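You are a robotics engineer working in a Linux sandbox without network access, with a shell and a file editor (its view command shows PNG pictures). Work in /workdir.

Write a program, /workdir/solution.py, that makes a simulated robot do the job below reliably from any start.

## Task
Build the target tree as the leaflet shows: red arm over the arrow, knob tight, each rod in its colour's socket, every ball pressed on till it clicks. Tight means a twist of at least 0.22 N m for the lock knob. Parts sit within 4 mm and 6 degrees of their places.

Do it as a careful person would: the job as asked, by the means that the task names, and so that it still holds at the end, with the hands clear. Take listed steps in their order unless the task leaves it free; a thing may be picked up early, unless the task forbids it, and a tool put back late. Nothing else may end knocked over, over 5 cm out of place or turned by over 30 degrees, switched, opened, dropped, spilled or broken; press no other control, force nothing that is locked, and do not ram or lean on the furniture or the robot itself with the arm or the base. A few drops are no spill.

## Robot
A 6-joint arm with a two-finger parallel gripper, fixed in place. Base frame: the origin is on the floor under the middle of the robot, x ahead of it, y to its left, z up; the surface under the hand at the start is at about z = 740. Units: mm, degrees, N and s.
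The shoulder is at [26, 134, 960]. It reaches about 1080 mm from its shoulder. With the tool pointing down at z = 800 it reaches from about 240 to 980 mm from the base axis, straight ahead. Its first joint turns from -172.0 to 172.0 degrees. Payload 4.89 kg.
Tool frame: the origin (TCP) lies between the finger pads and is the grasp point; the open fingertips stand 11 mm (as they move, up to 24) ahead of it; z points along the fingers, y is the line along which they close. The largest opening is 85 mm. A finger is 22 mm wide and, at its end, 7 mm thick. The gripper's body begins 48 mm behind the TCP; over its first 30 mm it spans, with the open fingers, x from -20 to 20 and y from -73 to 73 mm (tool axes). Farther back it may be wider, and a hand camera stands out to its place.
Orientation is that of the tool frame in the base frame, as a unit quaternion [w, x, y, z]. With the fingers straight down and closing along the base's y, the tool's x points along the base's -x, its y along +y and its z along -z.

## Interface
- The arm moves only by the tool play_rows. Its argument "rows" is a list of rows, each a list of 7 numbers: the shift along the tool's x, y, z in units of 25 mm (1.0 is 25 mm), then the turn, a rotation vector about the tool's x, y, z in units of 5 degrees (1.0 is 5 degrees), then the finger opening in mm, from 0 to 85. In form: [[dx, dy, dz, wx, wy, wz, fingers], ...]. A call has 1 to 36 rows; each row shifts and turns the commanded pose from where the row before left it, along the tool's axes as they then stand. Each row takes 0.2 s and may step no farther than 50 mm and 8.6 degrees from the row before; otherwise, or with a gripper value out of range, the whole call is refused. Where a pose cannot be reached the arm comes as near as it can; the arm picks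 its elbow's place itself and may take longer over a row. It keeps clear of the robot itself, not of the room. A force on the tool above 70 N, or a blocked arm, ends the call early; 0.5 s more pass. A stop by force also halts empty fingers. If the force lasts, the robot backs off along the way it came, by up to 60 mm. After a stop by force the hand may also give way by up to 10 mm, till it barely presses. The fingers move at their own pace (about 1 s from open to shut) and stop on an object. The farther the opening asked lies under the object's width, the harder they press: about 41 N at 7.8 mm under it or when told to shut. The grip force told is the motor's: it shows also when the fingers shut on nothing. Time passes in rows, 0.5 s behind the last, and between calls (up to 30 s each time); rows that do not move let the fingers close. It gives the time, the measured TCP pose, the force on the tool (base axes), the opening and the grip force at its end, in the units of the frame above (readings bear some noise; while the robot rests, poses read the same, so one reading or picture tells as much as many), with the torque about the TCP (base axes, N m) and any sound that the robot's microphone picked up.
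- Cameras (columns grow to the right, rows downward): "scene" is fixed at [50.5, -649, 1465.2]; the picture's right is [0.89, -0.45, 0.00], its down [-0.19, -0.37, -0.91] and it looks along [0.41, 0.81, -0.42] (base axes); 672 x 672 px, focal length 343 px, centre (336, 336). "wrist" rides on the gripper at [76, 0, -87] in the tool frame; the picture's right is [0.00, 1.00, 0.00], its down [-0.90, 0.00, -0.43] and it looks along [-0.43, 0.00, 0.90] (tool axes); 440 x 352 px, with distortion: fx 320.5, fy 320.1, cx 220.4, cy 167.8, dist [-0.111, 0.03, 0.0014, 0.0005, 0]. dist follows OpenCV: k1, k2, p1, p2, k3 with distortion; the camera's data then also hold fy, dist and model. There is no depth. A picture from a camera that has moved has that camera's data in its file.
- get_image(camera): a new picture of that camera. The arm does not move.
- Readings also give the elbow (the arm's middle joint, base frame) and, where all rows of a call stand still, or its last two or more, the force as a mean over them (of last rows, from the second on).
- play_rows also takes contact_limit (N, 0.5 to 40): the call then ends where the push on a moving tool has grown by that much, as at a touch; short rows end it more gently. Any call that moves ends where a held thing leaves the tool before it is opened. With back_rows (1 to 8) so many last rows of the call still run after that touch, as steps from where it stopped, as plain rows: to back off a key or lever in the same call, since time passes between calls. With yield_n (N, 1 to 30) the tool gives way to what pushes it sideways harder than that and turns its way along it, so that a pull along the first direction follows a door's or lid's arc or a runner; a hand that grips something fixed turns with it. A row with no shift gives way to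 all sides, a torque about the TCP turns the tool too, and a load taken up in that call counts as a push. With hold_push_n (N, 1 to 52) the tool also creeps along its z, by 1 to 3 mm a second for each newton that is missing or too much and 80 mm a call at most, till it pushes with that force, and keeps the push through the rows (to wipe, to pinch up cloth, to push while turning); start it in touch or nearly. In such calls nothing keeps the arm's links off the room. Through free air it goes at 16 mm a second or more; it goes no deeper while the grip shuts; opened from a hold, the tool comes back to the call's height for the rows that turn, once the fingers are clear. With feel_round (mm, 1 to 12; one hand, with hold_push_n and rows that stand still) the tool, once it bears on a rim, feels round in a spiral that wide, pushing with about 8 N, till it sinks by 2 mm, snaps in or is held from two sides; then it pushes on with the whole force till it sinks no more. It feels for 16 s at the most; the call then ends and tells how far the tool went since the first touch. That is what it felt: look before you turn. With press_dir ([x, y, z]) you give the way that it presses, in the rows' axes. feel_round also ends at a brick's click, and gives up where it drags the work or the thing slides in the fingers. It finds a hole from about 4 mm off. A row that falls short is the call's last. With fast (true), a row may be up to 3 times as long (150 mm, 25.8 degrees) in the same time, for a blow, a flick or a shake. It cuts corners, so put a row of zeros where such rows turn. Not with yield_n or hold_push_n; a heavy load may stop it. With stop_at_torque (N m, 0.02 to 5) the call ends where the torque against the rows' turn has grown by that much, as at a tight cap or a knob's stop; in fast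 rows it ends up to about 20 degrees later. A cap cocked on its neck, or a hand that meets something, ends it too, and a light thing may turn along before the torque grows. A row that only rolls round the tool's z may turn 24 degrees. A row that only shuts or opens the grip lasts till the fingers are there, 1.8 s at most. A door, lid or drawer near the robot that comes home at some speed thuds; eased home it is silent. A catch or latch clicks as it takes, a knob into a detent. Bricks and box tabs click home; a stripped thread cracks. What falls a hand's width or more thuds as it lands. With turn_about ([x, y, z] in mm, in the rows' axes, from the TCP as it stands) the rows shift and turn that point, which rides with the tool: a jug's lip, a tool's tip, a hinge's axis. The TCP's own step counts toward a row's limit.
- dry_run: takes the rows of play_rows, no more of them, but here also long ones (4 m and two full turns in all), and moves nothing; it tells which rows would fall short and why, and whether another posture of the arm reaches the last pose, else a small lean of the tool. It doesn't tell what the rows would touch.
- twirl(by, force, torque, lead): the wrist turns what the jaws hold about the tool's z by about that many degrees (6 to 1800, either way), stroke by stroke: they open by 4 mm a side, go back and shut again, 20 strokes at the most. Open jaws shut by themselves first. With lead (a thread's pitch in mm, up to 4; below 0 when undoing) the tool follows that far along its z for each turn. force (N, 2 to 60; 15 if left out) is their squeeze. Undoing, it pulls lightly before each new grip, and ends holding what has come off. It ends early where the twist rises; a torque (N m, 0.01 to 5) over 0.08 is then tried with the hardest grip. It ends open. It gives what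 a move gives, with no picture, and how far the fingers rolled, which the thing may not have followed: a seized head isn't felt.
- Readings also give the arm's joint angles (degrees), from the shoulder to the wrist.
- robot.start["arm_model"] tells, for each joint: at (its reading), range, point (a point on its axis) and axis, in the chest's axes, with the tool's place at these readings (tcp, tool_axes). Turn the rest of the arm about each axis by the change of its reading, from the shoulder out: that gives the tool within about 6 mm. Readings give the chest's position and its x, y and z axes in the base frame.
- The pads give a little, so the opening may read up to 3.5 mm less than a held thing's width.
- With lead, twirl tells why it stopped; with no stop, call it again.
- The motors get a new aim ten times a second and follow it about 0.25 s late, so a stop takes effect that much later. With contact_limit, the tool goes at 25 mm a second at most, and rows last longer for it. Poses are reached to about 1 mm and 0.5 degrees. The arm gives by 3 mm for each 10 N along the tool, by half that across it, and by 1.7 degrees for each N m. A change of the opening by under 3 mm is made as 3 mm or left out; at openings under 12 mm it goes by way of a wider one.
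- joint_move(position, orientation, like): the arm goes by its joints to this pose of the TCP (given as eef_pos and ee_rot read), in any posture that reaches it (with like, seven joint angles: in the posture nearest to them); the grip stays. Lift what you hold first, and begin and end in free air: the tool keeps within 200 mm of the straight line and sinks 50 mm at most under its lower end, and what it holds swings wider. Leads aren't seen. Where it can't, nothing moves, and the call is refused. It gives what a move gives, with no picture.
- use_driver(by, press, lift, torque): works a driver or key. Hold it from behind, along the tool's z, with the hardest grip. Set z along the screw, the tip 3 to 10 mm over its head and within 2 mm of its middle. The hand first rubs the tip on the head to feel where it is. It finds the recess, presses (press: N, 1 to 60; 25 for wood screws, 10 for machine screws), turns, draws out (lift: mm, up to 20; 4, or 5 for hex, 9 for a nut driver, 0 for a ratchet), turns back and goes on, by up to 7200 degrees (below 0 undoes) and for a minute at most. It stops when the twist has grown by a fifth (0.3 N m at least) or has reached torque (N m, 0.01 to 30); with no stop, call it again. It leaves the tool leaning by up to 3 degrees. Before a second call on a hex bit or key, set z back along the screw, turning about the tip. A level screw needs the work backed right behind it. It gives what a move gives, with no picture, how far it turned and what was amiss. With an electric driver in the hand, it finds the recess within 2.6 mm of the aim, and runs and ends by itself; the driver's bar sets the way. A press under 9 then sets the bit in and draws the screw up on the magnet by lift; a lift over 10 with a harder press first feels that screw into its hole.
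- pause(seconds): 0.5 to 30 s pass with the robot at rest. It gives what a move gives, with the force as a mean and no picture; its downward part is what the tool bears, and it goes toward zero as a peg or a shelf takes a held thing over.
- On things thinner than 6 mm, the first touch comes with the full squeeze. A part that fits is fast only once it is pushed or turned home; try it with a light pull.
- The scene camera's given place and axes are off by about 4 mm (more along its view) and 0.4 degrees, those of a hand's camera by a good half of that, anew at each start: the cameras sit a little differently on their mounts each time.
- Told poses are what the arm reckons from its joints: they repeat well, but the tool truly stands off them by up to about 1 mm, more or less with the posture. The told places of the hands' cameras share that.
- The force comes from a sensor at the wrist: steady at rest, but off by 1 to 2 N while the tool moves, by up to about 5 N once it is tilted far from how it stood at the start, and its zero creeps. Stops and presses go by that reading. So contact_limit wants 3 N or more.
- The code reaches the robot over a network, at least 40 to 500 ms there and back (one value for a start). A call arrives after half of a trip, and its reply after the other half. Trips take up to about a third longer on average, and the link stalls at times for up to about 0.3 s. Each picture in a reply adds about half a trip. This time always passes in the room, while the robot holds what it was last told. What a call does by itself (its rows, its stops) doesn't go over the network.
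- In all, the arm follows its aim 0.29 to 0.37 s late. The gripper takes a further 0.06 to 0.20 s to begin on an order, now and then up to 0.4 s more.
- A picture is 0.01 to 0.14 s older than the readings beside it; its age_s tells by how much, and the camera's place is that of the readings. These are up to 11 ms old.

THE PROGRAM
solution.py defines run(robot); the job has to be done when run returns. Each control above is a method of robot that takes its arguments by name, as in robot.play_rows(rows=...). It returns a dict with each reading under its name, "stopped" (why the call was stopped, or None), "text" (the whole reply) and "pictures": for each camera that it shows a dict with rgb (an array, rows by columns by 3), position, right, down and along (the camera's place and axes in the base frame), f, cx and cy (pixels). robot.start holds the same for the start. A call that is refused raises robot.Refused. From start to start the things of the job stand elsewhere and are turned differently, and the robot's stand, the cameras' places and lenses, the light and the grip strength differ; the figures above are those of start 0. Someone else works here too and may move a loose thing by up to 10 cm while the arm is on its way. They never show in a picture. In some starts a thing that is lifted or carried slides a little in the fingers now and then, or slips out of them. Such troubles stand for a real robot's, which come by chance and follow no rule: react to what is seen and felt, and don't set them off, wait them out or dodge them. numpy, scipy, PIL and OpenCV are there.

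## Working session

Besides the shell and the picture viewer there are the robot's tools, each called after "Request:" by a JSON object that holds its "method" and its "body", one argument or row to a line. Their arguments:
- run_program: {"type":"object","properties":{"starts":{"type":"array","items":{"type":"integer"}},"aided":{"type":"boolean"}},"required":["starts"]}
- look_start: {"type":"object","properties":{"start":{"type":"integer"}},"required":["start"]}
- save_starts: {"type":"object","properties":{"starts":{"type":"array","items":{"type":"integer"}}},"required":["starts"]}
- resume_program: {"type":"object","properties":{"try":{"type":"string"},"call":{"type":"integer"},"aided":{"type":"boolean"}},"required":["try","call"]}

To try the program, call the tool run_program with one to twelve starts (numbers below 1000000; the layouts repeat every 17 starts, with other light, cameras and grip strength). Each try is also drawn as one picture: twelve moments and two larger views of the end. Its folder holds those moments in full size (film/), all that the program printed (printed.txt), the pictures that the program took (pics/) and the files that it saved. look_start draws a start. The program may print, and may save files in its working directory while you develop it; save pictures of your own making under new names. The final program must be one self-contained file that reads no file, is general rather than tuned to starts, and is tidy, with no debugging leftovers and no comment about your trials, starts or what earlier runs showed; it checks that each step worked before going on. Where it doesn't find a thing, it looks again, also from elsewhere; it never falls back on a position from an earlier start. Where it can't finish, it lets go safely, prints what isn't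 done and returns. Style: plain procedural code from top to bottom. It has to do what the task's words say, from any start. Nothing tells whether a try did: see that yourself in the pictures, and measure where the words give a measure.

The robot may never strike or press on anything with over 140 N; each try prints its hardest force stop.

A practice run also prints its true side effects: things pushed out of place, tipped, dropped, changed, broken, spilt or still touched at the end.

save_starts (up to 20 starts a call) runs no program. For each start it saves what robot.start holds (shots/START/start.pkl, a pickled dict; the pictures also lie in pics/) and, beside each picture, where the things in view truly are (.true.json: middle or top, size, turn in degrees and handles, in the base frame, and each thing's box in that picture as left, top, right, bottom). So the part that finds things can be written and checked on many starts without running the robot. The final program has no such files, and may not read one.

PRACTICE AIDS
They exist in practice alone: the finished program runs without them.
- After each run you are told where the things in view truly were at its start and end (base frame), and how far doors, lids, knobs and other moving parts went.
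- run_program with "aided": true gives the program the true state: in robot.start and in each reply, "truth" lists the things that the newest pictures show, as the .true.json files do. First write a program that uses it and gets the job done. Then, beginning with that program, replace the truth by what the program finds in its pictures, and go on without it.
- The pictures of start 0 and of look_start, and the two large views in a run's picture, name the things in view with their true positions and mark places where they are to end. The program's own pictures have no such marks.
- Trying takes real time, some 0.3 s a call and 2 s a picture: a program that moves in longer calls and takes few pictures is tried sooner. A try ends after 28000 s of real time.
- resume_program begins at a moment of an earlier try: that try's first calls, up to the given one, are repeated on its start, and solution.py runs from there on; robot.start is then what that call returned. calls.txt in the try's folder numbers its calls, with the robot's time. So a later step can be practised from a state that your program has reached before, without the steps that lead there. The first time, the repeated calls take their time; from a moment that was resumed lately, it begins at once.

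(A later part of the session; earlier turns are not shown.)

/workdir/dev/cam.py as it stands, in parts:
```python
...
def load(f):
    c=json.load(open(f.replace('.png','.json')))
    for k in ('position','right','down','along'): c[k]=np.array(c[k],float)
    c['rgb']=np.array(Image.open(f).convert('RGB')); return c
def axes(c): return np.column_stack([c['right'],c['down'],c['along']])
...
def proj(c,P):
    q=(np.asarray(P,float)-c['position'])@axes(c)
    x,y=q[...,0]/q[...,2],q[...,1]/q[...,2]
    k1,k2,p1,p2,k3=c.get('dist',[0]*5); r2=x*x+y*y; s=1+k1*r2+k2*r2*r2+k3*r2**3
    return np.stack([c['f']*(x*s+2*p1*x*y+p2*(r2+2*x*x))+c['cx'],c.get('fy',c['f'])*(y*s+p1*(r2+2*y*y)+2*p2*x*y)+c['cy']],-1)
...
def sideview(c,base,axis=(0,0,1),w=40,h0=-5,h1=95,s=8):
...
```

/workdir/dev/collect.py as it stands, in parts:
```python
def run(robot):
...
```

Request:
{"method": "run_program", "body": {
  "starts": [20,21,22,23,24,25,26,28,29,31,32,33],
  "aided": true
}}

```text
start 20: the program ran to its end; ended at 55 s after 41 calls; force stops 0; side effects: none; picture: runs/012_start20/film.png
truly, at the start (base frame, mm): target tree foot middle [522.0, 447.0, 784.0], turned 77.0 degrees; five-arm hub middle [383.0, 674.0, 757.0], turned -56.0 degrees; red target rod middle [861.0, 309.0, 778.0], turned -40.0 degrees; blue target rod middle [965.0, 222.0, 800.0], turned -40.0 degrees; yellow target rod middle [826.0, 337.0, 785.0], turned -40.0 degrees; green target rod middle [896.0, 280.0, 808.0], turned -40.0 degrees; orange target rod middle [930.0, 251.0, 793.0], turned -40.0 degrees; lock knob middle [710.0, 539.0, 764.0], turned -131.0 degrees; target ball middle [632.0, 284.0, 756.0], turned -90.0 degrees; target ball middle [916.0, 92.0, 756.0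], turned -5.0 degrees; target ball middle [670.0, 166.0, 756.0], turned 148.0 degrees; target ball middle [714.0, 437.0, 756.0], turned -113.0 degrees; large target ball middle [749.0, 99.0, 761.0], turned 132.0 degrees
truly, at the end (base frame, mm): target tree foot middle [522.0, 447.0, 784.0], turned 77.0 degrees; five-arm hub middle [383.0, 674.0, 757.0], turned -56.0 degrees; red target rod middle [861.0, 309.0, 778.0], turned -40.0 degrees; blue target rod middle [965.0, 222.0, 800.0], turned -40.0 degrees; yellow target rod middle [826.0, 337.0, 785.0], turned -40.0 degrees; green target rod middle [896.0, 280.0, 808.0], turned -40.0 degrees; orange target rod middle [930.0, 251.0, 793.0], turned -40.0 degrees; lock knob middle [710.0, 539.0, 764.0], turned -131.0 degrees; target ball middle [632.0, 284.0, 756.0], turned -90.0 degrees; target ball middle [916.0, 92.0, 756.0], turned -5.0 degrees; target ball middle [670.0, 166.0, 756.0], turned 148.0 degrees; target ball middle [714.0, 437.0, 756.0], turned -113.0 degrees; large target ball middle [749.0, 99.0, 761.0], turned 132.0 degrees; target tree leaflet middle [795.0, 657.0, 873.0], turned -42.0 degrees

start 21: the program ran to its end; ended at 61 s after 41 calls; force stops 0; side effects: none; picture: runs/012_start21/film.png
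truly, at the start (base frame, mm): target tree foot middle [507.0, 320.0, 784.0], turned 52.0 degrees; five-arm hub middle [350.0, 431.0, 757.0], turned 117.0 degrees; red target rod middle [767.0, 249.0, 778.0], turned -41.0 degrees; blue target rod middle [868.0, 160.0, 800.0], turned -41.0 degrees; yellow target rod middle [733.0, 278.0, 785.0], turned -41.0 degrees; green target rod middle [800.0, 219.0, 808.0], turned -41.0 degrees; orange target rod middle [834.0, 190.0, 793.0], turned -41.0 degrees; lock knob middle [531.0, 525.0, 764.0], turned 46.0 degrees; target ball middle [575.0, 445.0, 756.0], turned -113.0 degrees; target ball middle [645.0, 464.0, 756.0], turned -101.0 degrees; target ball middle [589.0, 241.0, 756.0], turned 63.0 degrees; target ball middle [1015.0, 225.0, 756.0], turned -128.0 degrees; large target ball middle [642.0, 314.0, 761.0], turned 47.0 degrees
truly, at the end (base frame, mm): target tree foot middle [507.0, 320.0, 784.0], turned 52.0 degrees; five-arm hub middle [350.0, 431.0, 757.0], turned 117.0 degrees; red target rod middle [767.0, 249.0, 778.0], turned -41.0 degrees; blue target rod middle [868.0, 160.0, 800.0], turned -41.0 degrees; yellow target rod middle [733.0, 278.0, 785.0], turned -41.0 degrees; green target rod middle [800.0, 219.0, 808.0], turned -41.0 degrees; orange target rod middle [834.0, 190.0, 793.0], turned -41.0 degrees; lock knob middle [531.0, 525.0, 764.0], turned 46.0 degrees; target ball middle [575.0, 445.0, 756.0], turned -113.0 degrees; target ball middle [645.0, 464.0, 756.0], turned -101.0 degrees; target ball middle [589.0, 241.0, 756.0], turned 63.0 degrees; target ball middle [1015.0, 225.0, 756.0], turned -128.0 degrees; large target ball middle [642.0, 314.0, 761.0], turned 47.0 degrees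; target tree leaflet middle [694.0, 652.0, 873.0], turned -37.0 degrees

start 22: the program ran to its end; ended at 50 s after 41 calls; force stops 0; side effects: none; picture: runs/012_start22/film.png
truly, at the start (base frame, mm): target tree foot middle [505.0, 329.0, 784.0], turned -114.0 degrees; five-arm hub middle [326.0, 465.0, 757.0], turned 141.0 degrees; red target rod middle [745.0, 218.0, 778.0], turned -47.0 degrees; blue target rod middle [837.0, 119.0, 800.0], turned -47.0 degrees; yellow target rod middle [714.0, 251.0, 785.0], turned -47.0 degrees; green target rod middle [776.0, 185.0, 808.0], turned -47.0 degrees; orange target rod middle [807.0, 152.0, 793.0], turned -47.0 degrees; lock knob middle [360.0, 305.0, 764.0], turned -147.0 degrees; target ball middle [474.0, 187.0, 756.0], turned -14.0 degrees; target ball middle [567.0, 63.0, 756.0], turned 168.0 degrees; target ball middle [734.0, 14.0, 756.0], turned -63.0 degrees; target ball middle [603.0, 427.0, 756.0], turned -132.0 degrees; target ball middle [563.0, 198.0, 756.0], turned -67.0 degrees; large target ball middle [637.0, 290.0, 761.0], turned -97.0 degrees
truly, at the end (base frame, mm): target tree foot middle [505.0, 329.0, 784.0], turned -114.0 degrees; five-arm hub middle [326.0, 465.0, 757.0], turned 141.0 degrees; red target rod middle [745.0, 218.0, 778.0], turned -47.0 degrees; blue target rod middle [837.0, 119.0, 800.0], turned -47.0 degrees; yellow target rod middle [714.0, 251.0, 785.0], turned -47.0 degrees; green target rod middle [776.0, 185.0, 808.0], turned -47.0 degrees; orange target rod middle [807.0, 152.0, 793.0], turned -47.0 degrees; lock knob middle [360.0, 305.0, 764.0], turned -147.0 degrees; target ball middle [474.0, 187.0, 756.0], turned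 -14.0 degrees; target ball middle [567.0, 63.0, 756.0], turned 168.0 degrees; target ball middle [734.0, 14.0, 756.0], turned -63.0 degrees; target ball middle [603.0, 427.0, 756.0], turned -132.0 degrees; target ball middle [563.0, 198.0, 756.0], turned -67.0 degrees; large target ball middle [637.0, 290.0, 761.0], turned -97.0 degrees

start 23: the program ran to its end; ended at 73 s after 41 calls; force stops 0; side effects: none; picture: runs/012_start23/film.png
truly, at the start (base frame, mm): target tree foot middle [592.0, 467.0, 784.0], turned -54.0 degrees; five-arm hub middle [440.0, 683.0, 757.0], turned -157.0 degrees; red target rod middle [793.0, 345.0, 778.0], turned -37.0 degrees; blue target rod middle [901.0, 263.0, 800.0], turned -37.0 degrees; yellow target rod middle [757.0, 372.0, 785.0], turned -37.0 degrees; green target rod middle [829.0, 318.0, 808.0], turned -37.0 degrees; orange target rod middle [865.0, 290.0, 793.0], turned -37.0 degrees; lock knob middle [526.0, 317.0, 764.0], turned -96.0 degrees; target ball middle [713.0, 441.0, 756.0], turned -21.0 degrees; target ball middle [709.0, 65.0, 756.0], turned -2.0 degrees; target ball middle [422.0, 418.0, 756.0], turned 125.0 degrees; target ball middle [896.0, 128.0, 756.0], turned -75.0 degrees; target ball middle [567.0, 267.0, 756.0], turned -60.0 degrees; large target ball middle [779.0, 110.0, 761.0], turned 157.0 degrees
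truly, at the end (base frame, mm): target tree foot middle [592.0, 467.0, 784.0], turned -54.0 degrees; five-arm hub middle [440.0, 683.0, 757.0], turned -157.0 degrees; blue target rod middle [901.0, 263.0, 800.0], turned -37.0 degrees; green target rod middle [829.0, 318.0, 808.0], turned -37.0 degrees; orange target rod middle [865.0, 290.0, 793.0], turned -37.0 degrees; lock knob middle [526.0, 317.0, 764.0], turned -96.0 degrees; target ball middle [709.0, 65.0, 756.0], turned -2.0 degrees; target ball middle [422.0, 418.0, 756.0], turned 125.0 degrees; target ball middle [896.0, 128.0, 756.0], turned -75.0 degrees; target ball middle [567.0, 267.0, 756.0], turned -60.0 degrees; large target ball middle [779.0, 110.0, 761.0], turned 157.0 degrees; target tree leaflet middle [802.0, 581.0, 873.0], turned -47.0 degrees

start 24: the program ran to its end; ended at 72 s after 41 calls; force stops 0; side effects: none; picture: runs/012_start24/film.png
truly, at the start (base frame, mm): target tree foot middle [625.0, 486.0, 784.0], turned -145.0 degrees; five-arm hub middle [346.0, 502.0, 757.0], turned 66.0 degrees; red target rod middle [817.0, 304.0, 778.0], turned -48.0 degrees; blue target rod middle [908.0, 204.0, 800.0], turned -48.0 degrees; yellow target rod middle [787.0, 337.0, 785.0], turned -48.0 degrees; green target rod middle [847.0, 270.0, 808.0], turned -48.0 degrees; orange target rod middle [877.0, 237.0, 793.0], turned -48.0 degrees; lock knob middle [541.0, 559.0, 764.0], turned -29.0 degrees; target ball middle [990.0, 338.0, 756.0], turned -63.0 degrees; target ball middle [414.0, 418.0, 756.0], turned -73.0 degrees; target ball middle [625.0, 170.0, 756.0], turned 88.0 degrees; target ball middle [609.0, 313.0, 756.0], turned 99.0 degrees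; target ball middle [559.0, 330.0, 756.0], turned 49.0 degrees; large target ball middle [694.0, 318.0, 761.0], turned -61.0 degrees; ball holder middle [693.0, 226.0, 745.0], turned -45.0 degrees
truly, at the end (base frame, mm): target tree foot middle [625.0, 486.0, 784.0], turned -145.0 degrees; five-arm hub middle [346.0, 502.0, 757.0], turned 66.0 degrees; red target rod middle [817.0, 304.0, 778.0], turned -48.0 degrees; blue target rod middle [908.0, 204.0, 800.0], turned -48.0 degrees; yellow target rod middle [787.0, 337.0, 785.0], turned -48.0 degrees; green target rod middle [847.0, 270.0, 808.0], turned -48.0 degrees; orange target rod middle [877.0, 237.0, 793.0], turned -48.0 degrees; lock knob middle [541.0, 559.0, 764.0], turned -29.0 degrees; target ball middle [990.0, 338.0, 756.0], turned -63.0 degrees; target ball middle [414.0, 418.0, 756.0], turned -73.0 degrees; target ball middle [625.0, 170.0, 756.0], turned 88.0 degrees; target ball middle [609.0, 313.0, 756.0], turned 99.0 degrees; target ball middle [559.0, 330.0, 756.0], turned 49.0 degrees; large target ball middle [694.0, 318.0, 761.0], turned -61.0 degrees

start 25: the program ran to its end; ended at 60 s after 41 calls; force stops 0; side effects: none; picture: runs/012_start25/film.png
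truly, at the start (base frame, mm): target tree foot middle [534.0, 497.0, 784.0], turned -49.0 degrees; five-arm hub middle [347.0, 640.0, 757.0], turned -169.0 degrees; red target rod middle [735.0, 340.0, 778.0], turned -48.0 degrees; blue target rod middle [826.0, 240.0, 800.0], turned -48.0 degrees; yellow target rod middle [705.0, 373.0, 785.0], turned -48.0 degrees; green target rod middle [765.0, 306.0, 808.0], turned -48.0 degrees; orange target rod middle [795.0, 273.0, 793.0], turned -48.0 degrees; lock knob middle [497.0, 613.0, 764.0], turned -88.0 degrees; target ball middle [800.0, 124.0, 756.0], turned -125.0 degrees; target ball middle [519.0, 343.0, 756.0], turned 74.0 degrees; target ball middle [692.0, 97.0, 756.0], turned 126.0 degrees; target ball middle [421.0, 411.0, 756.0], turned 159.0 degrees; large target ball middle [689.0, 468.0, 761.0], turned -142.0 degrees
truly, at the end (base frame, mm): target tree foot middle [534.0, 497.0, 784.0], turned -49.0 degrees; five-arm hub middle [347.0, 640.0, 757.0], turned -169.0 degrees; red target rod middle [735.0, 340.0, 778.0], turned -48.0 degrees; blue target rod middle [826.0, 240.0, 800.0], turned -48.0 degrees; yellow target rod middle [705.0, 373.0, 785.0], turned -48.0 degrees; green target rod middle [765.0, 306.0, 808.0], turned -48.0 degrees; orange target rod middle [795.0, 273.0, 793.0], turned -48.0 degrees; lock knob middle [497.0, 613.0, 764.0], turned -88.0 degrees; target ball middle [800.0, 124.0, 756.0], turned -125.0 degrees; target ball middle [519.0, 343.0, 756.0], turned 74.0 degrees; target ball middle [692.0, 97.0, 756.0], turned 126.0 degrees; target ball middle [421.0, 411.0, 756.0], turned 159.0 degrees; large target ball middle [689.0, 468.0, 761.0], turned -142.0 degrees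; target tree leaflet middle [752.0, 667.0, 873.0], turned -37.0 degrees

start 26: the program ran to its end; ended at 53 s after 41 calls; force stops 0; side effects: none; picture: runs/012_start26/film.png
truly, at the start (base frame, mm): target tree foot middle [571.0, 364.0, 784.0], turned 148.0 degrees; five-arm hub middle [504.0, 551.0, 757.0], turned -52.0 degrees; red target rod middle [821.0, 298.0, 778.0], turned -41.0 degrees; blue target rod middle [924.0, 210.0, 800.0], turned -41.0 degrees; yellow target rod middle [787.0, 327.0, 785.0], turned -41.0 degrees; green target rod middle [855.0, 269.0, 808.0], turned -41.0 degrees; orange target rod middle [889.0, 239.0, 793.0], turned -41.0 degrees; lock knob middle [438.0, 448.0, 764.0], turned 64.0 degrees; target ball middle [662.0, 421.0, 756.0], turned 91.0 degrees; target ball middle [847.0, 118.0, 756.0], turned -68.0 degrees; target ball middle [657.0, 298.0, 756.0], turned 24.0 degrees; target ball middle [695.0, 486.0, 756.0], turned 140.0 degrees; target ball middle [596.0, 229.0, 756.0], turned -46.0 degrees; large target ball middle [844.0, 7.0, 761.0], turned 142.0 degrees
truly, at the end (base frame, mm): target tree foot middle [571.0, 364.0, 784.0], turned 148.0 degrees; five-arm hub middle [504.0, 551.0, 757.0], turned -52.0 degrees; red target rod middle [821.0, 298.0, 778.0], turned -41.0 degrees; blue target rod middle [924.0, 210.0, 800.0], turned -41.0 degrees; yellow target rod middle [787.0, 327.0, 785.0], turned -41.0 degrees; green target rod middle [855.0, 269.0, 808.0], turned -41.0 degrees; orange target rod middle [889.0, 239.0, 793.0], turned -41.0 degrees; lock knob middle [438.0, 448.0, 764.0], turned 64.0 degrees; target ball middle [662.0, 421.0, 756.0], turned 91.0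 degrees; target ball middle [847.0, 118.0, 756.0], turned -68.0 degrees; target ball middle [657.0, 298.0, 756.0], turned 24.0 degrees; target ball middle [695.0, 486.0, 756.0], turned 140.0 degrees; target ball middle [596.0, 229.0, 756.0], turned -46.0 degrees; large target ball middle [844.0, 7.0, 761.0], turned 142.0 degrees; target tree leaflet middle [772.0, 669.0, 873.0], turned -51.0 degrees

start 28: the program ran to its end; ended at 55 s after 41 calls; force stops 0; side effects: none; picture: runs/012_start28/film.png
truly, at the start (base frame, mm): target tree foot middle [543.0, 376.0, 784.0], turned 82.0 degrees; five-arm hub middle [416.0, 502.0, 757.0], turned -26.0 degrees; red target rod middle [818.0, 278.0, 778.0], turned -42.0 degrees; blue target rod middle [918.0, 187.0, 800.0], turned -42.0 degrees; yellow target rod middle [785.0, 308.0, 785.0], turned -42.0 degrees; green target rod middle [852.0, 248.0, 808.0], turned -42.0 degrees; orange target rod middle [885.0, 218.0, 793.0], turned -42.0 degrees; lock knob middle [531.0, 532.0, 764.0], turned 92.0 degrees; target ball middle [717.0, 377.0, 756.0], turned -134.0 degrees; target ball middle [610.0, 148.0, 756.0], turned 68.0 degrees; target ball middle [743.0, 47.0, 756.0], turned -52.0 degrees; target ball middle [876.0, 329.0, 756.0], turned 62.0 degrees; target ball middle [980.0, 404.0, 756.0], turned -105.0 degrees; large target ball middle [620.0, 273.0, 761.0], turned -56.0 degrees; ball holder middle [728.0, 191.0, 745.0], turned -45.0 degrees
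truly, at the end (base frame, mm): target tree foot middle [543.0, 376.0, 784.0], turned 82.0 degrees; five-arm hub middle [416.0, 502.0, 757.0], turned -26.0 degrees; red target rod middle [818.0, 278.0, 778.0], turned -42.0 degrees; blue target rod middle [918.0, 187.0, 800.0], turned -42.0 degrees; yellow target rod middle [785.0, 308.0, 785.0], turned -42.0 degrees; green target rod middle [852.0, 248.0, 808.0], turned -42.0 degrees; orange target rod middle [885.0, 218.0, 793.0], turned -42.0 degrees; lock knob middle [531.0, 532.0, 764.0], turned 92.0 degrees; target ball middle [876.0, 329.0, 756.0], turned 62.0 degrees; target ball middle [980.0, 404.0, 756.0], turned -105.0 degrees; target tree leaflet middle [734.0, 663.0, 873.0], turned -53.0 degrees

start 29: the program ran to its end; ended at 55 s after 41 calls; force stops 0; side effects: none; picture: runs/012_start29/film.png
truly, at the start (base frame, mm): target tree foot middle [615.0, 466.0, 784.0], turned 62.0 degrees; five-arm hub middle [456.0, 380.0, 757.0], turned -89.0 degrees; red target rod middle [774.0, 329.0, 778.0], turned -45.0 degrees; blue target rod middle [870.0, 234.0, 800.0], turned -45.0 degrees; yellow target rod middle [742.0, 361.0, 785.0], turned -45.0 degrees; green target rod middle [806.0, 297.0, 808.0], turned -45.0 degrees; orange target rod middle [838.0, 265.0, 793.0], turned -45.0 degrees; lock knob middle [514.0, 275.0, 764.0], turned -32.0 degrees; target ball middle [787.0, 89.0, 756.0], turned -107.0 degrees; target ball middle [766.0, 253.0, 756.0], turned -142.0 degrees; target ball middle [812.0, 178.0, 756.0], turned -90.0 degrees; target ball middle [683.0, 112.0, 756.0], turned -127.0 degrees; target ball middle [578.0, 215.0, 756.0], turned -175.0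 degrees; large target ball middle [949.0, 251.0, 761.0], turned 12.0 degrees; ball holder middle [693.0, 226.0, 745.0], turned -45.0 degrees
truly, at the end (base frame, mm): target tree foot middle [615.0, 466.0, 784.0], turned 62.0 degrees; five-arm hub middle [456.0, 380.0, 757.0], turned -89.0 degrees; red target rod middle [774.0, 329.0, 778.0], turned -45.0 degrees; blue target rod middle [870.0, 234.0, 800.0], turned -45.0 degrees; yellow target rod middle [742.0, 361.0, 785.0], turned -45.0 degrees; green target rod middle [806.0, 297.0, 808.0], turned -45.0 degrees; orange target rod middle [838.0, 265.0, 793.0], turned -45.0 degrees; lock knob middle [514.0, 275.0, 764.0], turned -32.0 degrees; target ball middle [787.0, 89.0, 756.0], turned -107.0 degrees; target ball middle [766.0, 253.0, 756.0], turned -142.0 degrees; target ball middle [812.0, 178.0, 756.0], turned -90.0 degrees; target ball middle [683.0, 112.0, 756.0], turned -127.0 degrees; target ball middle [578.0, 215.0, 756.0], turned -175.0 degrees; large target ball middle [949.0, 251.0, 761.0], turned 12.0 degrees; ball holder middle [693.0, 226.0, 745.0], turned -45.0 degrees; rod holder middle [806.0, 297.0, 752.0], turned -45.0 degrees

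start 31: the program ran to its end; ended at 57 s after 41 calls; force stops 0; side effects: none; picture: runs/012_start31/film.png
truly, at the start (base frame, mm): target tree foot middle [619.0, 513.0, 784.0], turned 64.0 degrees; five-arm hub middle [392.0, 585.0, 757.0], turned 21.0 degrees; red target rod middle [869.0, 290.0, 778.0], turned -50.0 degrees; blue target rod middle [956.0, 187.0, 800.0], turned -50.0 degrees; yellow target rod middle [840.0, 324.0, 785.0], turned -50.0 degrees; green target rod middle [898.0, 255.0, 808.0], turned -50.0 degrees; orange target rod middle [927.0, 221.0, 793.0], turned -50.0 degrees; lock knob middle [647.0, 371.0, 764.0], turned -20.0 degrees; target ball middle [697.0, 152.0, 756.0], turned 35.0 degrees; target ball middle [771.0, 340.0, 756.0], turned 80.0 degrees; target ball middle [685.0, 415.0, 756.0], turned -28.0 degrees; target ball middle [688.0, 300.0, 756.0], turned -48.0 degrees; target ball middle [514.0, 432.0, 756.0], turned 123.0 degrees; large target ball middle [1042.0, 304.0, 761.0], turned -66.0 degrees; ball holder middle [799.0, 191.0, 745.0], turned -45.0 degrees
truly, at the end (base frame, mm): target tree foot middle [619.0, 513.0, 784.0], turned 64.0 degrees; five-arm hub middle [392.0, 585.0, 757.0], turned 21.0 degrees; target ball middle [697.0, 152.0, 756.0], turned 35.0 degrees; target ball middle [514.0, 432.0, 756.0], turned 123.0 degrees

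start 32: the program ran to its end; ended at 60 s after 41 calls; force stops 0; side effects: none; picture: runs/012_start32/film.png
truly, at the start (base frame, mm): target tree foot middle [687.0, 422.0, 784.0], turned 78.0 degrees; five-arm hub middle [451.0, 411.0, 757.0], turned -102.0 degrees; red target rod middle [812.0, 254.0, 778.0], turned -45.0 degrees; blue target rod middle [907.0, 158.0, 800.0], turned -45.0 degrees; yellow target rod middle [781.0, 286.0, 785.0], turned -45.0 degrees; green target rod middle [844.0, 222.0, 808.0], turned -45.0 degrees; orange target rod middle [875.0, 190.0, 793.0], turned -45.0 degrees; lock knob middle [495.0, 524.0, 764.0], turned 116.0 degrees; target ball middle [589.0, 188.0, 756.0], turned 61.0 degrees; target ball middle [579.0, 277.0, 756.0], turned 58.0 degrees; target ball middle [876.0, 372.0, 756.0], turned -74.0 degrees; target ball middle [830.0, 13.0, 756.0], turned -86.0 degrees; large target ball middle [779.0, 41.0, 761.0], turned 19.0 degrees
truly, at the end (base frame, mm): target tree foot middle [687.0, 422.0, 784.0], turned 78.0 degrees; five-arm hub middle [451.0, 411.0, 757.0], turned -102.0 degrees; red target rod middle [812.0, 254.0, 778.0], turned -45.0 degrees; blue target rod middle [907.0, 158.0, 800.0], turned -45.0 degrees; yellow target rod middle [781.0, 286.0, 785.0], turned -45.0 degrees; green target rod middle [844.0, 222.0, 808.0], turned -45.0 degrees; orange target rod middle [875.0, 190.0, 793.0], turned -45.0 degrees; lock knob middle [495.0, 524.0, 764.0], turned 116.0 degrees; target ball middle [589.0, 188.0, 756.0], turned 61.0 degrees; target ball middle [579.0, 277.0, 756.0], turned 58.0 degrees; target ball middle [876.0, 372.0, 756.0], turned -74.0 degrees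; target ball middle [830.0, 13.0, 756.0], turned -86.0 degrees; large target ball middle [779.0, 41.0, 761.0], turned 19.0 degrees; target tree leaflet middle [792.0, 650.0, 873.0], turned -46.0 degrees; ball holder middle [689.0, 186.0, 745.0], turned -43.0 degrees

start 33: the program ran to its end; ended at 51 s after 41 calls; force stops 0; side effects: none; picture: runs/012_start33/film.png
truly, at the start (base frame, mm): target tree foot middle [389.0, 409.0, 784.0], turned -59.0 degrees; five-arm hub middle [445.0, 568.0, 757.0], turned -143.0 degrees; red target rod middle [707.0, 312.0, 778.0], turned -40.0 degrees; blue target rod middle [810.0, 225.0, 800.0], turned -40.0 degrees; yellow target rod middle [673.0, 341.0, 785.0], turned -40.0 degrees; green target rod middle [742.0, 283.0, 808.0], turned -40.0 degrees; orange target rod middle [776.0, 254.0, 793.0], turned -40.0 degrees; lock knob middle [561.0, 394.0, 764.0], turned 1.0 degrees; target ball middle [589.0, 470.0, 756.0], turned -130.0 degrees; target ball middle [728.0, 79.0, 756.0], turned 152.0 degrees; target ball middle [491.0, 307.0, 756.0], turned 89.0 degrees; target ball middle [773.0, 372.0, 756.0], turned -177.0 degrees; target ball middle [556.0, 279.0, 756.0], turned 144.0 degrees; large target ball middle [709.0, 462.0, 761.0], turned -113.0 degrees; ball holder middle [658.0, 191.0, 745.0], turned -45.0 degrees
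truly, at the end (base frame, mm): target tree foot middle [389.0, 409.0, 784.0], turned -59.0 degrees; five-arm hub middle [445.0, 568.0, 757.0], turned -143.0 degrees; red target rod middle [707.0, 312.0, 778.0], turned -40.0 degrees; blue target rod middle [810.0, 225.0, 800.0], turned -40.0 degrees; yellow target rod middle [673.0, 341.0, 785.0], turned -40.0 degrees; green target rod middle [742.0, 283.0, 808.0], turned -40.0 degrees; orange target rod middle [776.0, 254.0, 793.0], turned -40.0 degrees; lock knob middle [561.0, 394.0, 764.0], turned 1.0 degrees; target ball middle [589.0, 470.0, 756.0], turned -130.0 degrees; target ball middle [728.0, 79.0, 756.0], turned 152.0 degrees; target ball middle [491.0, 307.0, 756.0], turned 89.0 degrees; target ball middle [773.0, 372.0, 756.0], turned -177.0 degrees; target ball middle [556.0, 279.0, 756.0], turned 144.0 degrees; large target ball middle [709.0, 462.0, 761.0], turned -113.0 degrees; target tree leaflet middle [766.0, 609.0, 873.0], turned -43.0 degrees
```

```bash
cd /workdir
cd dev; cat > data.py <<'EOF'
import pickle,glob,numpy as np
def logs():
    for f in sorted(glob.glob('/workdir/runs/01[12]_start*/log.pkl')):
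        st,log=pickle.load(open(f,'rb')); allt={}
        for tr in [st['truth']]+[l[3] for l in log]:
            for t in tr: allt[(t['name'],tuple(np.round(np.array(t['centre'])/20)))]=t
        yield int(f.split('start')[1].split('/')[0]),st,log,list(allt.values())
EOF
python3 -c "
from data import *
from PIL import Image
import cv2
L={s:(st,log,tr) for s,st,log,tr in logs()}
print([t for t in L[20][2] if 'leaf' in t['name']])
for s,(st,log,tr) in L.items():
    lf=[t for t in tr if 'leaf' in t['name']][0]; a=np.radians(lf['yaw']); e=np.array([np.cos(a),np.sin(a)]); n=np.array([-e[1],e[0]])
    o=[(round(float(-(np.array(t['centre'][:2])-lf['centre'][:2])@n-lf['size'][1]/2)),round(float((np.array(t['centre'][:2])-lf['centre'][:2])@e)),t['name'][-6:]) for t in tr if t is not lf and 'rod' not in t['name']]
    print(s,sorted(o)[:3],[x for x in o if 'foot' in x[2]])
ims=[l[1]['rgb'] for s in (29,31) for l in L[s][1] if l[0]=='survey']
Image.fromarray(np.vstack([np.hstack(ims[i:i+4]) for i in range(0,16,4)])).save('../tmp/a.png')
"
```

```text
[{'name': 'target tree leaflet', 'centre': [795.0, 657.0, 873.0], 'size': [420.0, 193.0, 265.0], 'yaw': -42.0, 'tilt': 0, 'foot_top_z': [740.0, 1005.0]}]
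17 [(-24, 269, 't ball'), (155, -207, 'k knob'), (176, 436, 't ball')] [(254, 18, 'e foot')]
18 [(113, -354, 'rm hub'), (120, -60, 'e foot'), (155, 72, 't ball')] [(120, -60, 'e foot')]
19 [(-16, 419, 't ball'), (116, 116, 't ball'), (138, 469, 't ball')] [(204, -20, 'e foot')]
20 [(-80, 285, 't ball'), (48, 16, 'k knob'), (121, 87, 't ball')] [(242, -62, 'e foot')]
21 [(51, 513, 't ball'), (83, 74, 't ball'), (89, 429, 't ball')] [(281, 50, 'e foot')]
22 [(94, -70, 't ball'), (165, 52, 't ball'), (233, -68, 'e foot')] [(233, -68, 'e foot')]
23 [(64, 42, 't ball'), (99, -321, 'rm hub'), (135, -60, 'e foot')] [(135, -60, 'e foot')]
24 [(-2, 297, 't ball'), (109, -192, 'k knob'), (113, -80, 'e foot')] [(113, -80, 'e foot')]
25 [(53, 343, 't ball'), (100, -171, 'k knob'), (100, 69, 't ball')] [(170, -72, 'e foot')]
26 [(79, 94, 't ball'), (145, 124, 't ball'), (186, -77, 'rm hub')] [(252, 111, 'e foot')]
28 [(-137, 355, 't ball'), (-9, 352, 't ball'), (89, 218, 't ball')] [(229, 114, 'e foot')]
29 [(5, 363, 't ball'), (157, 262, 't ball'), (159, 350, 't ball')] [(168, 1, 'e foot')]
31 [(-26, 356, 't ball'), (176, 171, 't ball'), (201, -58, 'e foot')] [(201, -58, 'e foot')]
32 [(8, 336, 't ball'), (36, 258, 't ball'), (137, 91, 'e foot')] [(137, 91, 'e foot')]
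33 [(50, 59, 't ball'), (72, 167, 't ball'), (126, -35, 't ball')] [(307, -139, 'e foot')]
```

View /workdir/tmp/a.png

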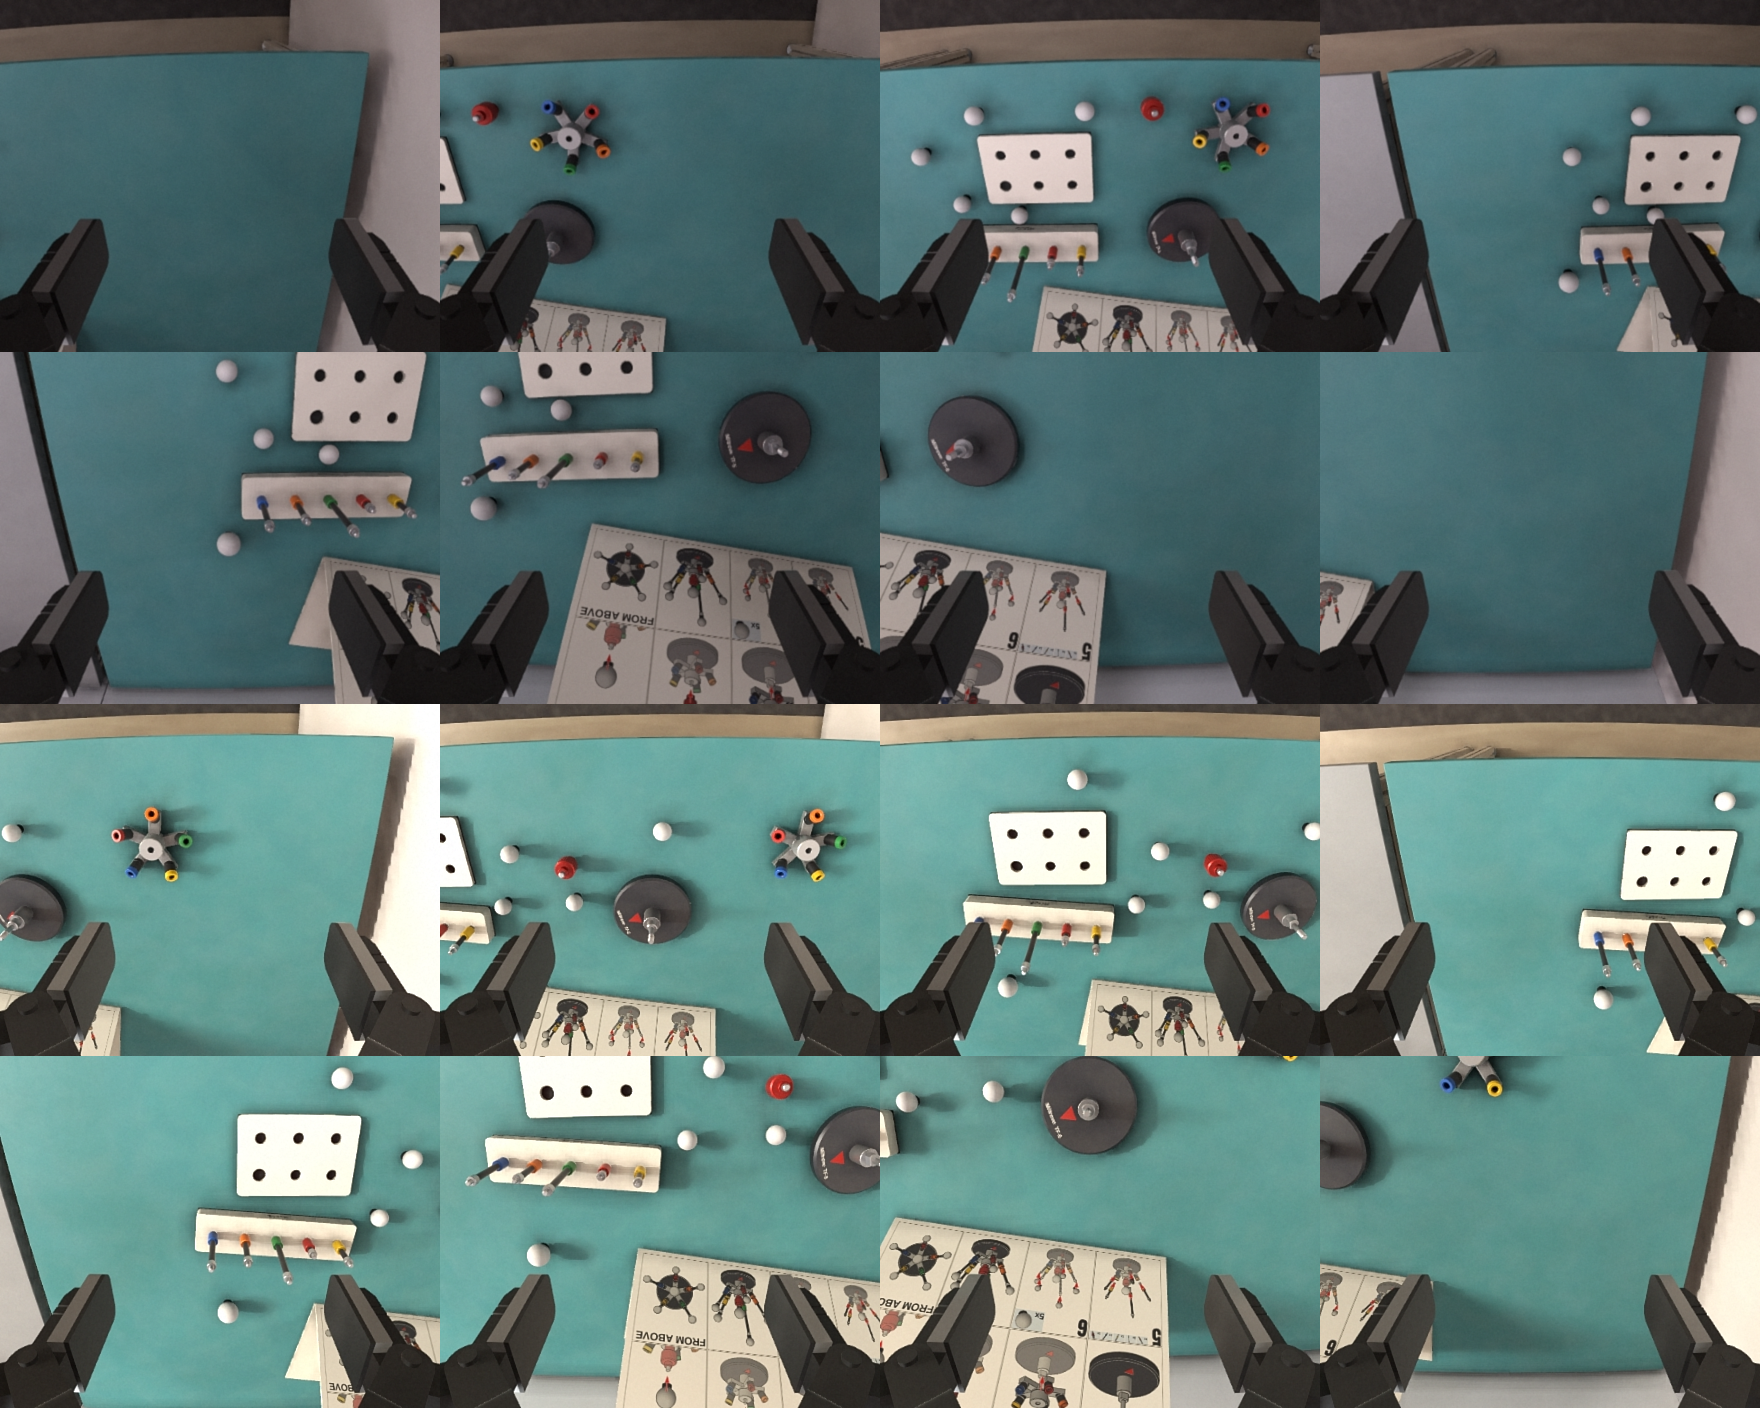

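```bash
cd /workdir/dev; cat > t_col.py <<'EOF'
from data import *
from cam import *
import colorsys
np.set_printoptions(suppress=True,linewidth=200)
def samp(c,P,r=1):
    uv=proj(c,P); u,v=np.round(uv).astype(int)
    if not(5<u<435 and 5<v<215): return None
    return c['rgb'][v-r:v+r+1,u-r:u+r+1].reshape(-1,3).astype(float)
for s,st,log,tr in logs():
    S={}
    for tag,c,rd,_ in log:
        if tag=='survey':
            a=c['rgb'][60:210,40:400].reshape(-1,3).astype(float)+1; m=(a[:,0]<0.85*a[:,1]); S.setdefault('table',[]).append(a[m][::50])
            for t in tr:
                if 'target ball' in t['name']: S.setdefault('ball',[]).append(samp(c,np.array(t['centre'])+[0,0,3],2))
                if 'foot' in t['name']:
                    a=np.radians(t['yaw']+90); S.setdefault('foot',[]).append(samp(c,np.r_[t['centre'][:2],757]+[40*np.cos(a),40*np.sin(a),0],3))
        if tag=='hub':
            t=[t for t in tr if 'hub' in t['name']][0]; a=np.radians(t['yaw']-90); o=np.array(t['centre'][:2])-4.6*np.array([np.cos(a),np.sin(a)])
            for k,n in enumerate('rbygo'):
                b=a+np.radians(72*k); x=samp(c,np.r_[o+48*np.array([np.cos(b),np.sin(b)]),767],7)
                if x is not None:
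                    sat=x.max(1)-x.min(1); S.setdefault(n,[]).append(x[sat>np.percentile(sat,60)])
    out=str(s)
    for k in ['table','ball','foot']+list('rbygo'):
        x=np.median(np.concatenate([q for q in S[k] if q is not None]),0); h=colorsys.rgb_to_hsv(*x)
        out+=f' {k}:{x.astype(int)}' if len(k)>1 else f' {k}:{h[0]*360:.0f},{h[1]:.2f},{h[2]:.0f}'
    print(out)
EOF
python3 t_col.py
```

```text
17 table:[ 72 115 115] ball:[190 183 181] foot:[66 64 66] r:3,0.74,121 b:220,0.65,110 y:45,0.82,185 g:130,0.46,123 o:22,0.79,176
18 table:[ 95 147 143] ball:[223 211 202] foot:[81 76 74] r:3,0.73,196 b:221,0.49,180 y:44,0.81,234 g:127,0.52,119 o:22,0.80,208
19 table:[ 61 100  98] ball:[149 147 142] foot:[48 46 46] r:3,0.74,145 b:220,0.59,126 y:45,0.80,169 g:130,0.55,83 o:22,0.81,154
20 table:[ 75 109 103] ball:[185 163 152] foot:[61 53 49] r:4,0.78,144 b:222,0.50,133 y:41,0.83,203 g:121,0.48,87 o:20,0.81,154
21 table:[ 95 150 149] ball:[220 211 206] foot:[76 72 72] r:3,0.72,195 b:221,0.63,142 y:45,0.80,216 g:129,0.54,153 o:24,0.69,237
22 table:[ 72 119 122] ball:[167 168 167] foot:[64 63 66] r:2,0.71,142 b:219,0.62,119 y:47,0.78,190 g:132,0.50,145 o:23,0.72,217
23 table:[ 84 131 131] ball:[196 185 181] foot:[72 67 67] r:3,0.71,141 b:221,0.60,132 y:44,0.79,240 g:128,0.48,152 o:22,0.79,201
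24 table:[ 82 132 135] ball:[211 208 209] foot:[66 63 66] r:2,0.66,179 b:219,0.66,146 y:45,0.79,180 g:132,0.55,119 o:23,0.74,227
25 table:[ 66 106 107] ball:[163 159 157] foot:[55 53 54] r:2,0.74,131 b:220,0.67,119 y:46,0.85,182 g:133,0.41,125 o:24,0.78,175
26 table:[ 73 116 117] ball:[174 166 165] foot:[65 62 63] r:3,0.74,145 b:221,0.53,158 y:44,0.80,202 g:131,0.54,93 o:21,0.79,152
28 table:[ 71 116 124] ball:[164 164 171] foot:[55 54 58] r:2,0.75,151 b:222,0.52,170 y:46,0.79,194 g:138,0.55,102 o:22,0.74,160
29 table:[ 66 101 106] ball:[162 152 156] foot:[50 46 48] r:2,0.74,122 b:222,0.64,138 y:42,0.72,208 g:131,0.52,104 o:21,0.79,155
31 table:[102 159 151] ball:[254 247 234] foot:[83 78 75] r:5,0.63,199 b:217,0.60,194 y:47,0.81,253 g:127,0.53,150 o:25,0.80,251
32 table:[ 85 130 124] ball:[230 214 203] foot:[72 66 63] r:3,0.76,156 b:219,0.63,143 y:43,0.77,227 g:128,0.50,125 o:21,0.82,181
33 table:[ 72 116 116] ball:[183 178 174] foot:[60 58 58] r:3,0.76,127 b:221,0.66,122 y:45,0.78,196 g:130,0.51,113 o:22,0.80,177
```

```bash
cd /workdir/dev
python3 -c "
from cam import *
h=np.array([2.75,2.11,-1.41,0.17,0.06,-0.36])
def adj(c):
    A=axes(c); d=dict(c); d['position']=c['position']+A@h[:3]
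    B=A@Rot.from_rotvec(np.radians(h[3:])).as_matrix(); d['right'],d['down'],d['along']=B.T; return d
c=adj(load('../runs/004_start4/pics/035_wrist.png'))
ims=[sideview(c,[800,219,744],w=15,h0=10,h1=135,s=7),sideview(c,[767,249,744],w=15,h0=10,h1=135,s=7)]
ims.append(sideview(adj(load('../runs/010_start4/pics/164_wrist.png')),[536.2,297.3,796.8],axis=(0.382,-0.299,0.875),w=15,h0=10,h1=135,s=7))
c=adj(load('../runs/003_start4/pics/050_wrist.png'))
b=[sideview(c,[642,314,740],w=22,h0=-10,h1=52,s=7),sideview(adj(load('../runs/004_start4/pics/007_wrist.png')),[575,445,740],w=22,h0=-10,h1=53,s=7)]
ims.append(np.vstack(b))
ims.append(sideview(adj(load('../runs/004_start4/pics/025_wrist.png')),[507,320,740],w=65,h0=-25,h1=100,s=7))
Image.fromarray(np.hstack(ims)).save('../tmp/a.png')
"
```

```text
(no output)
```

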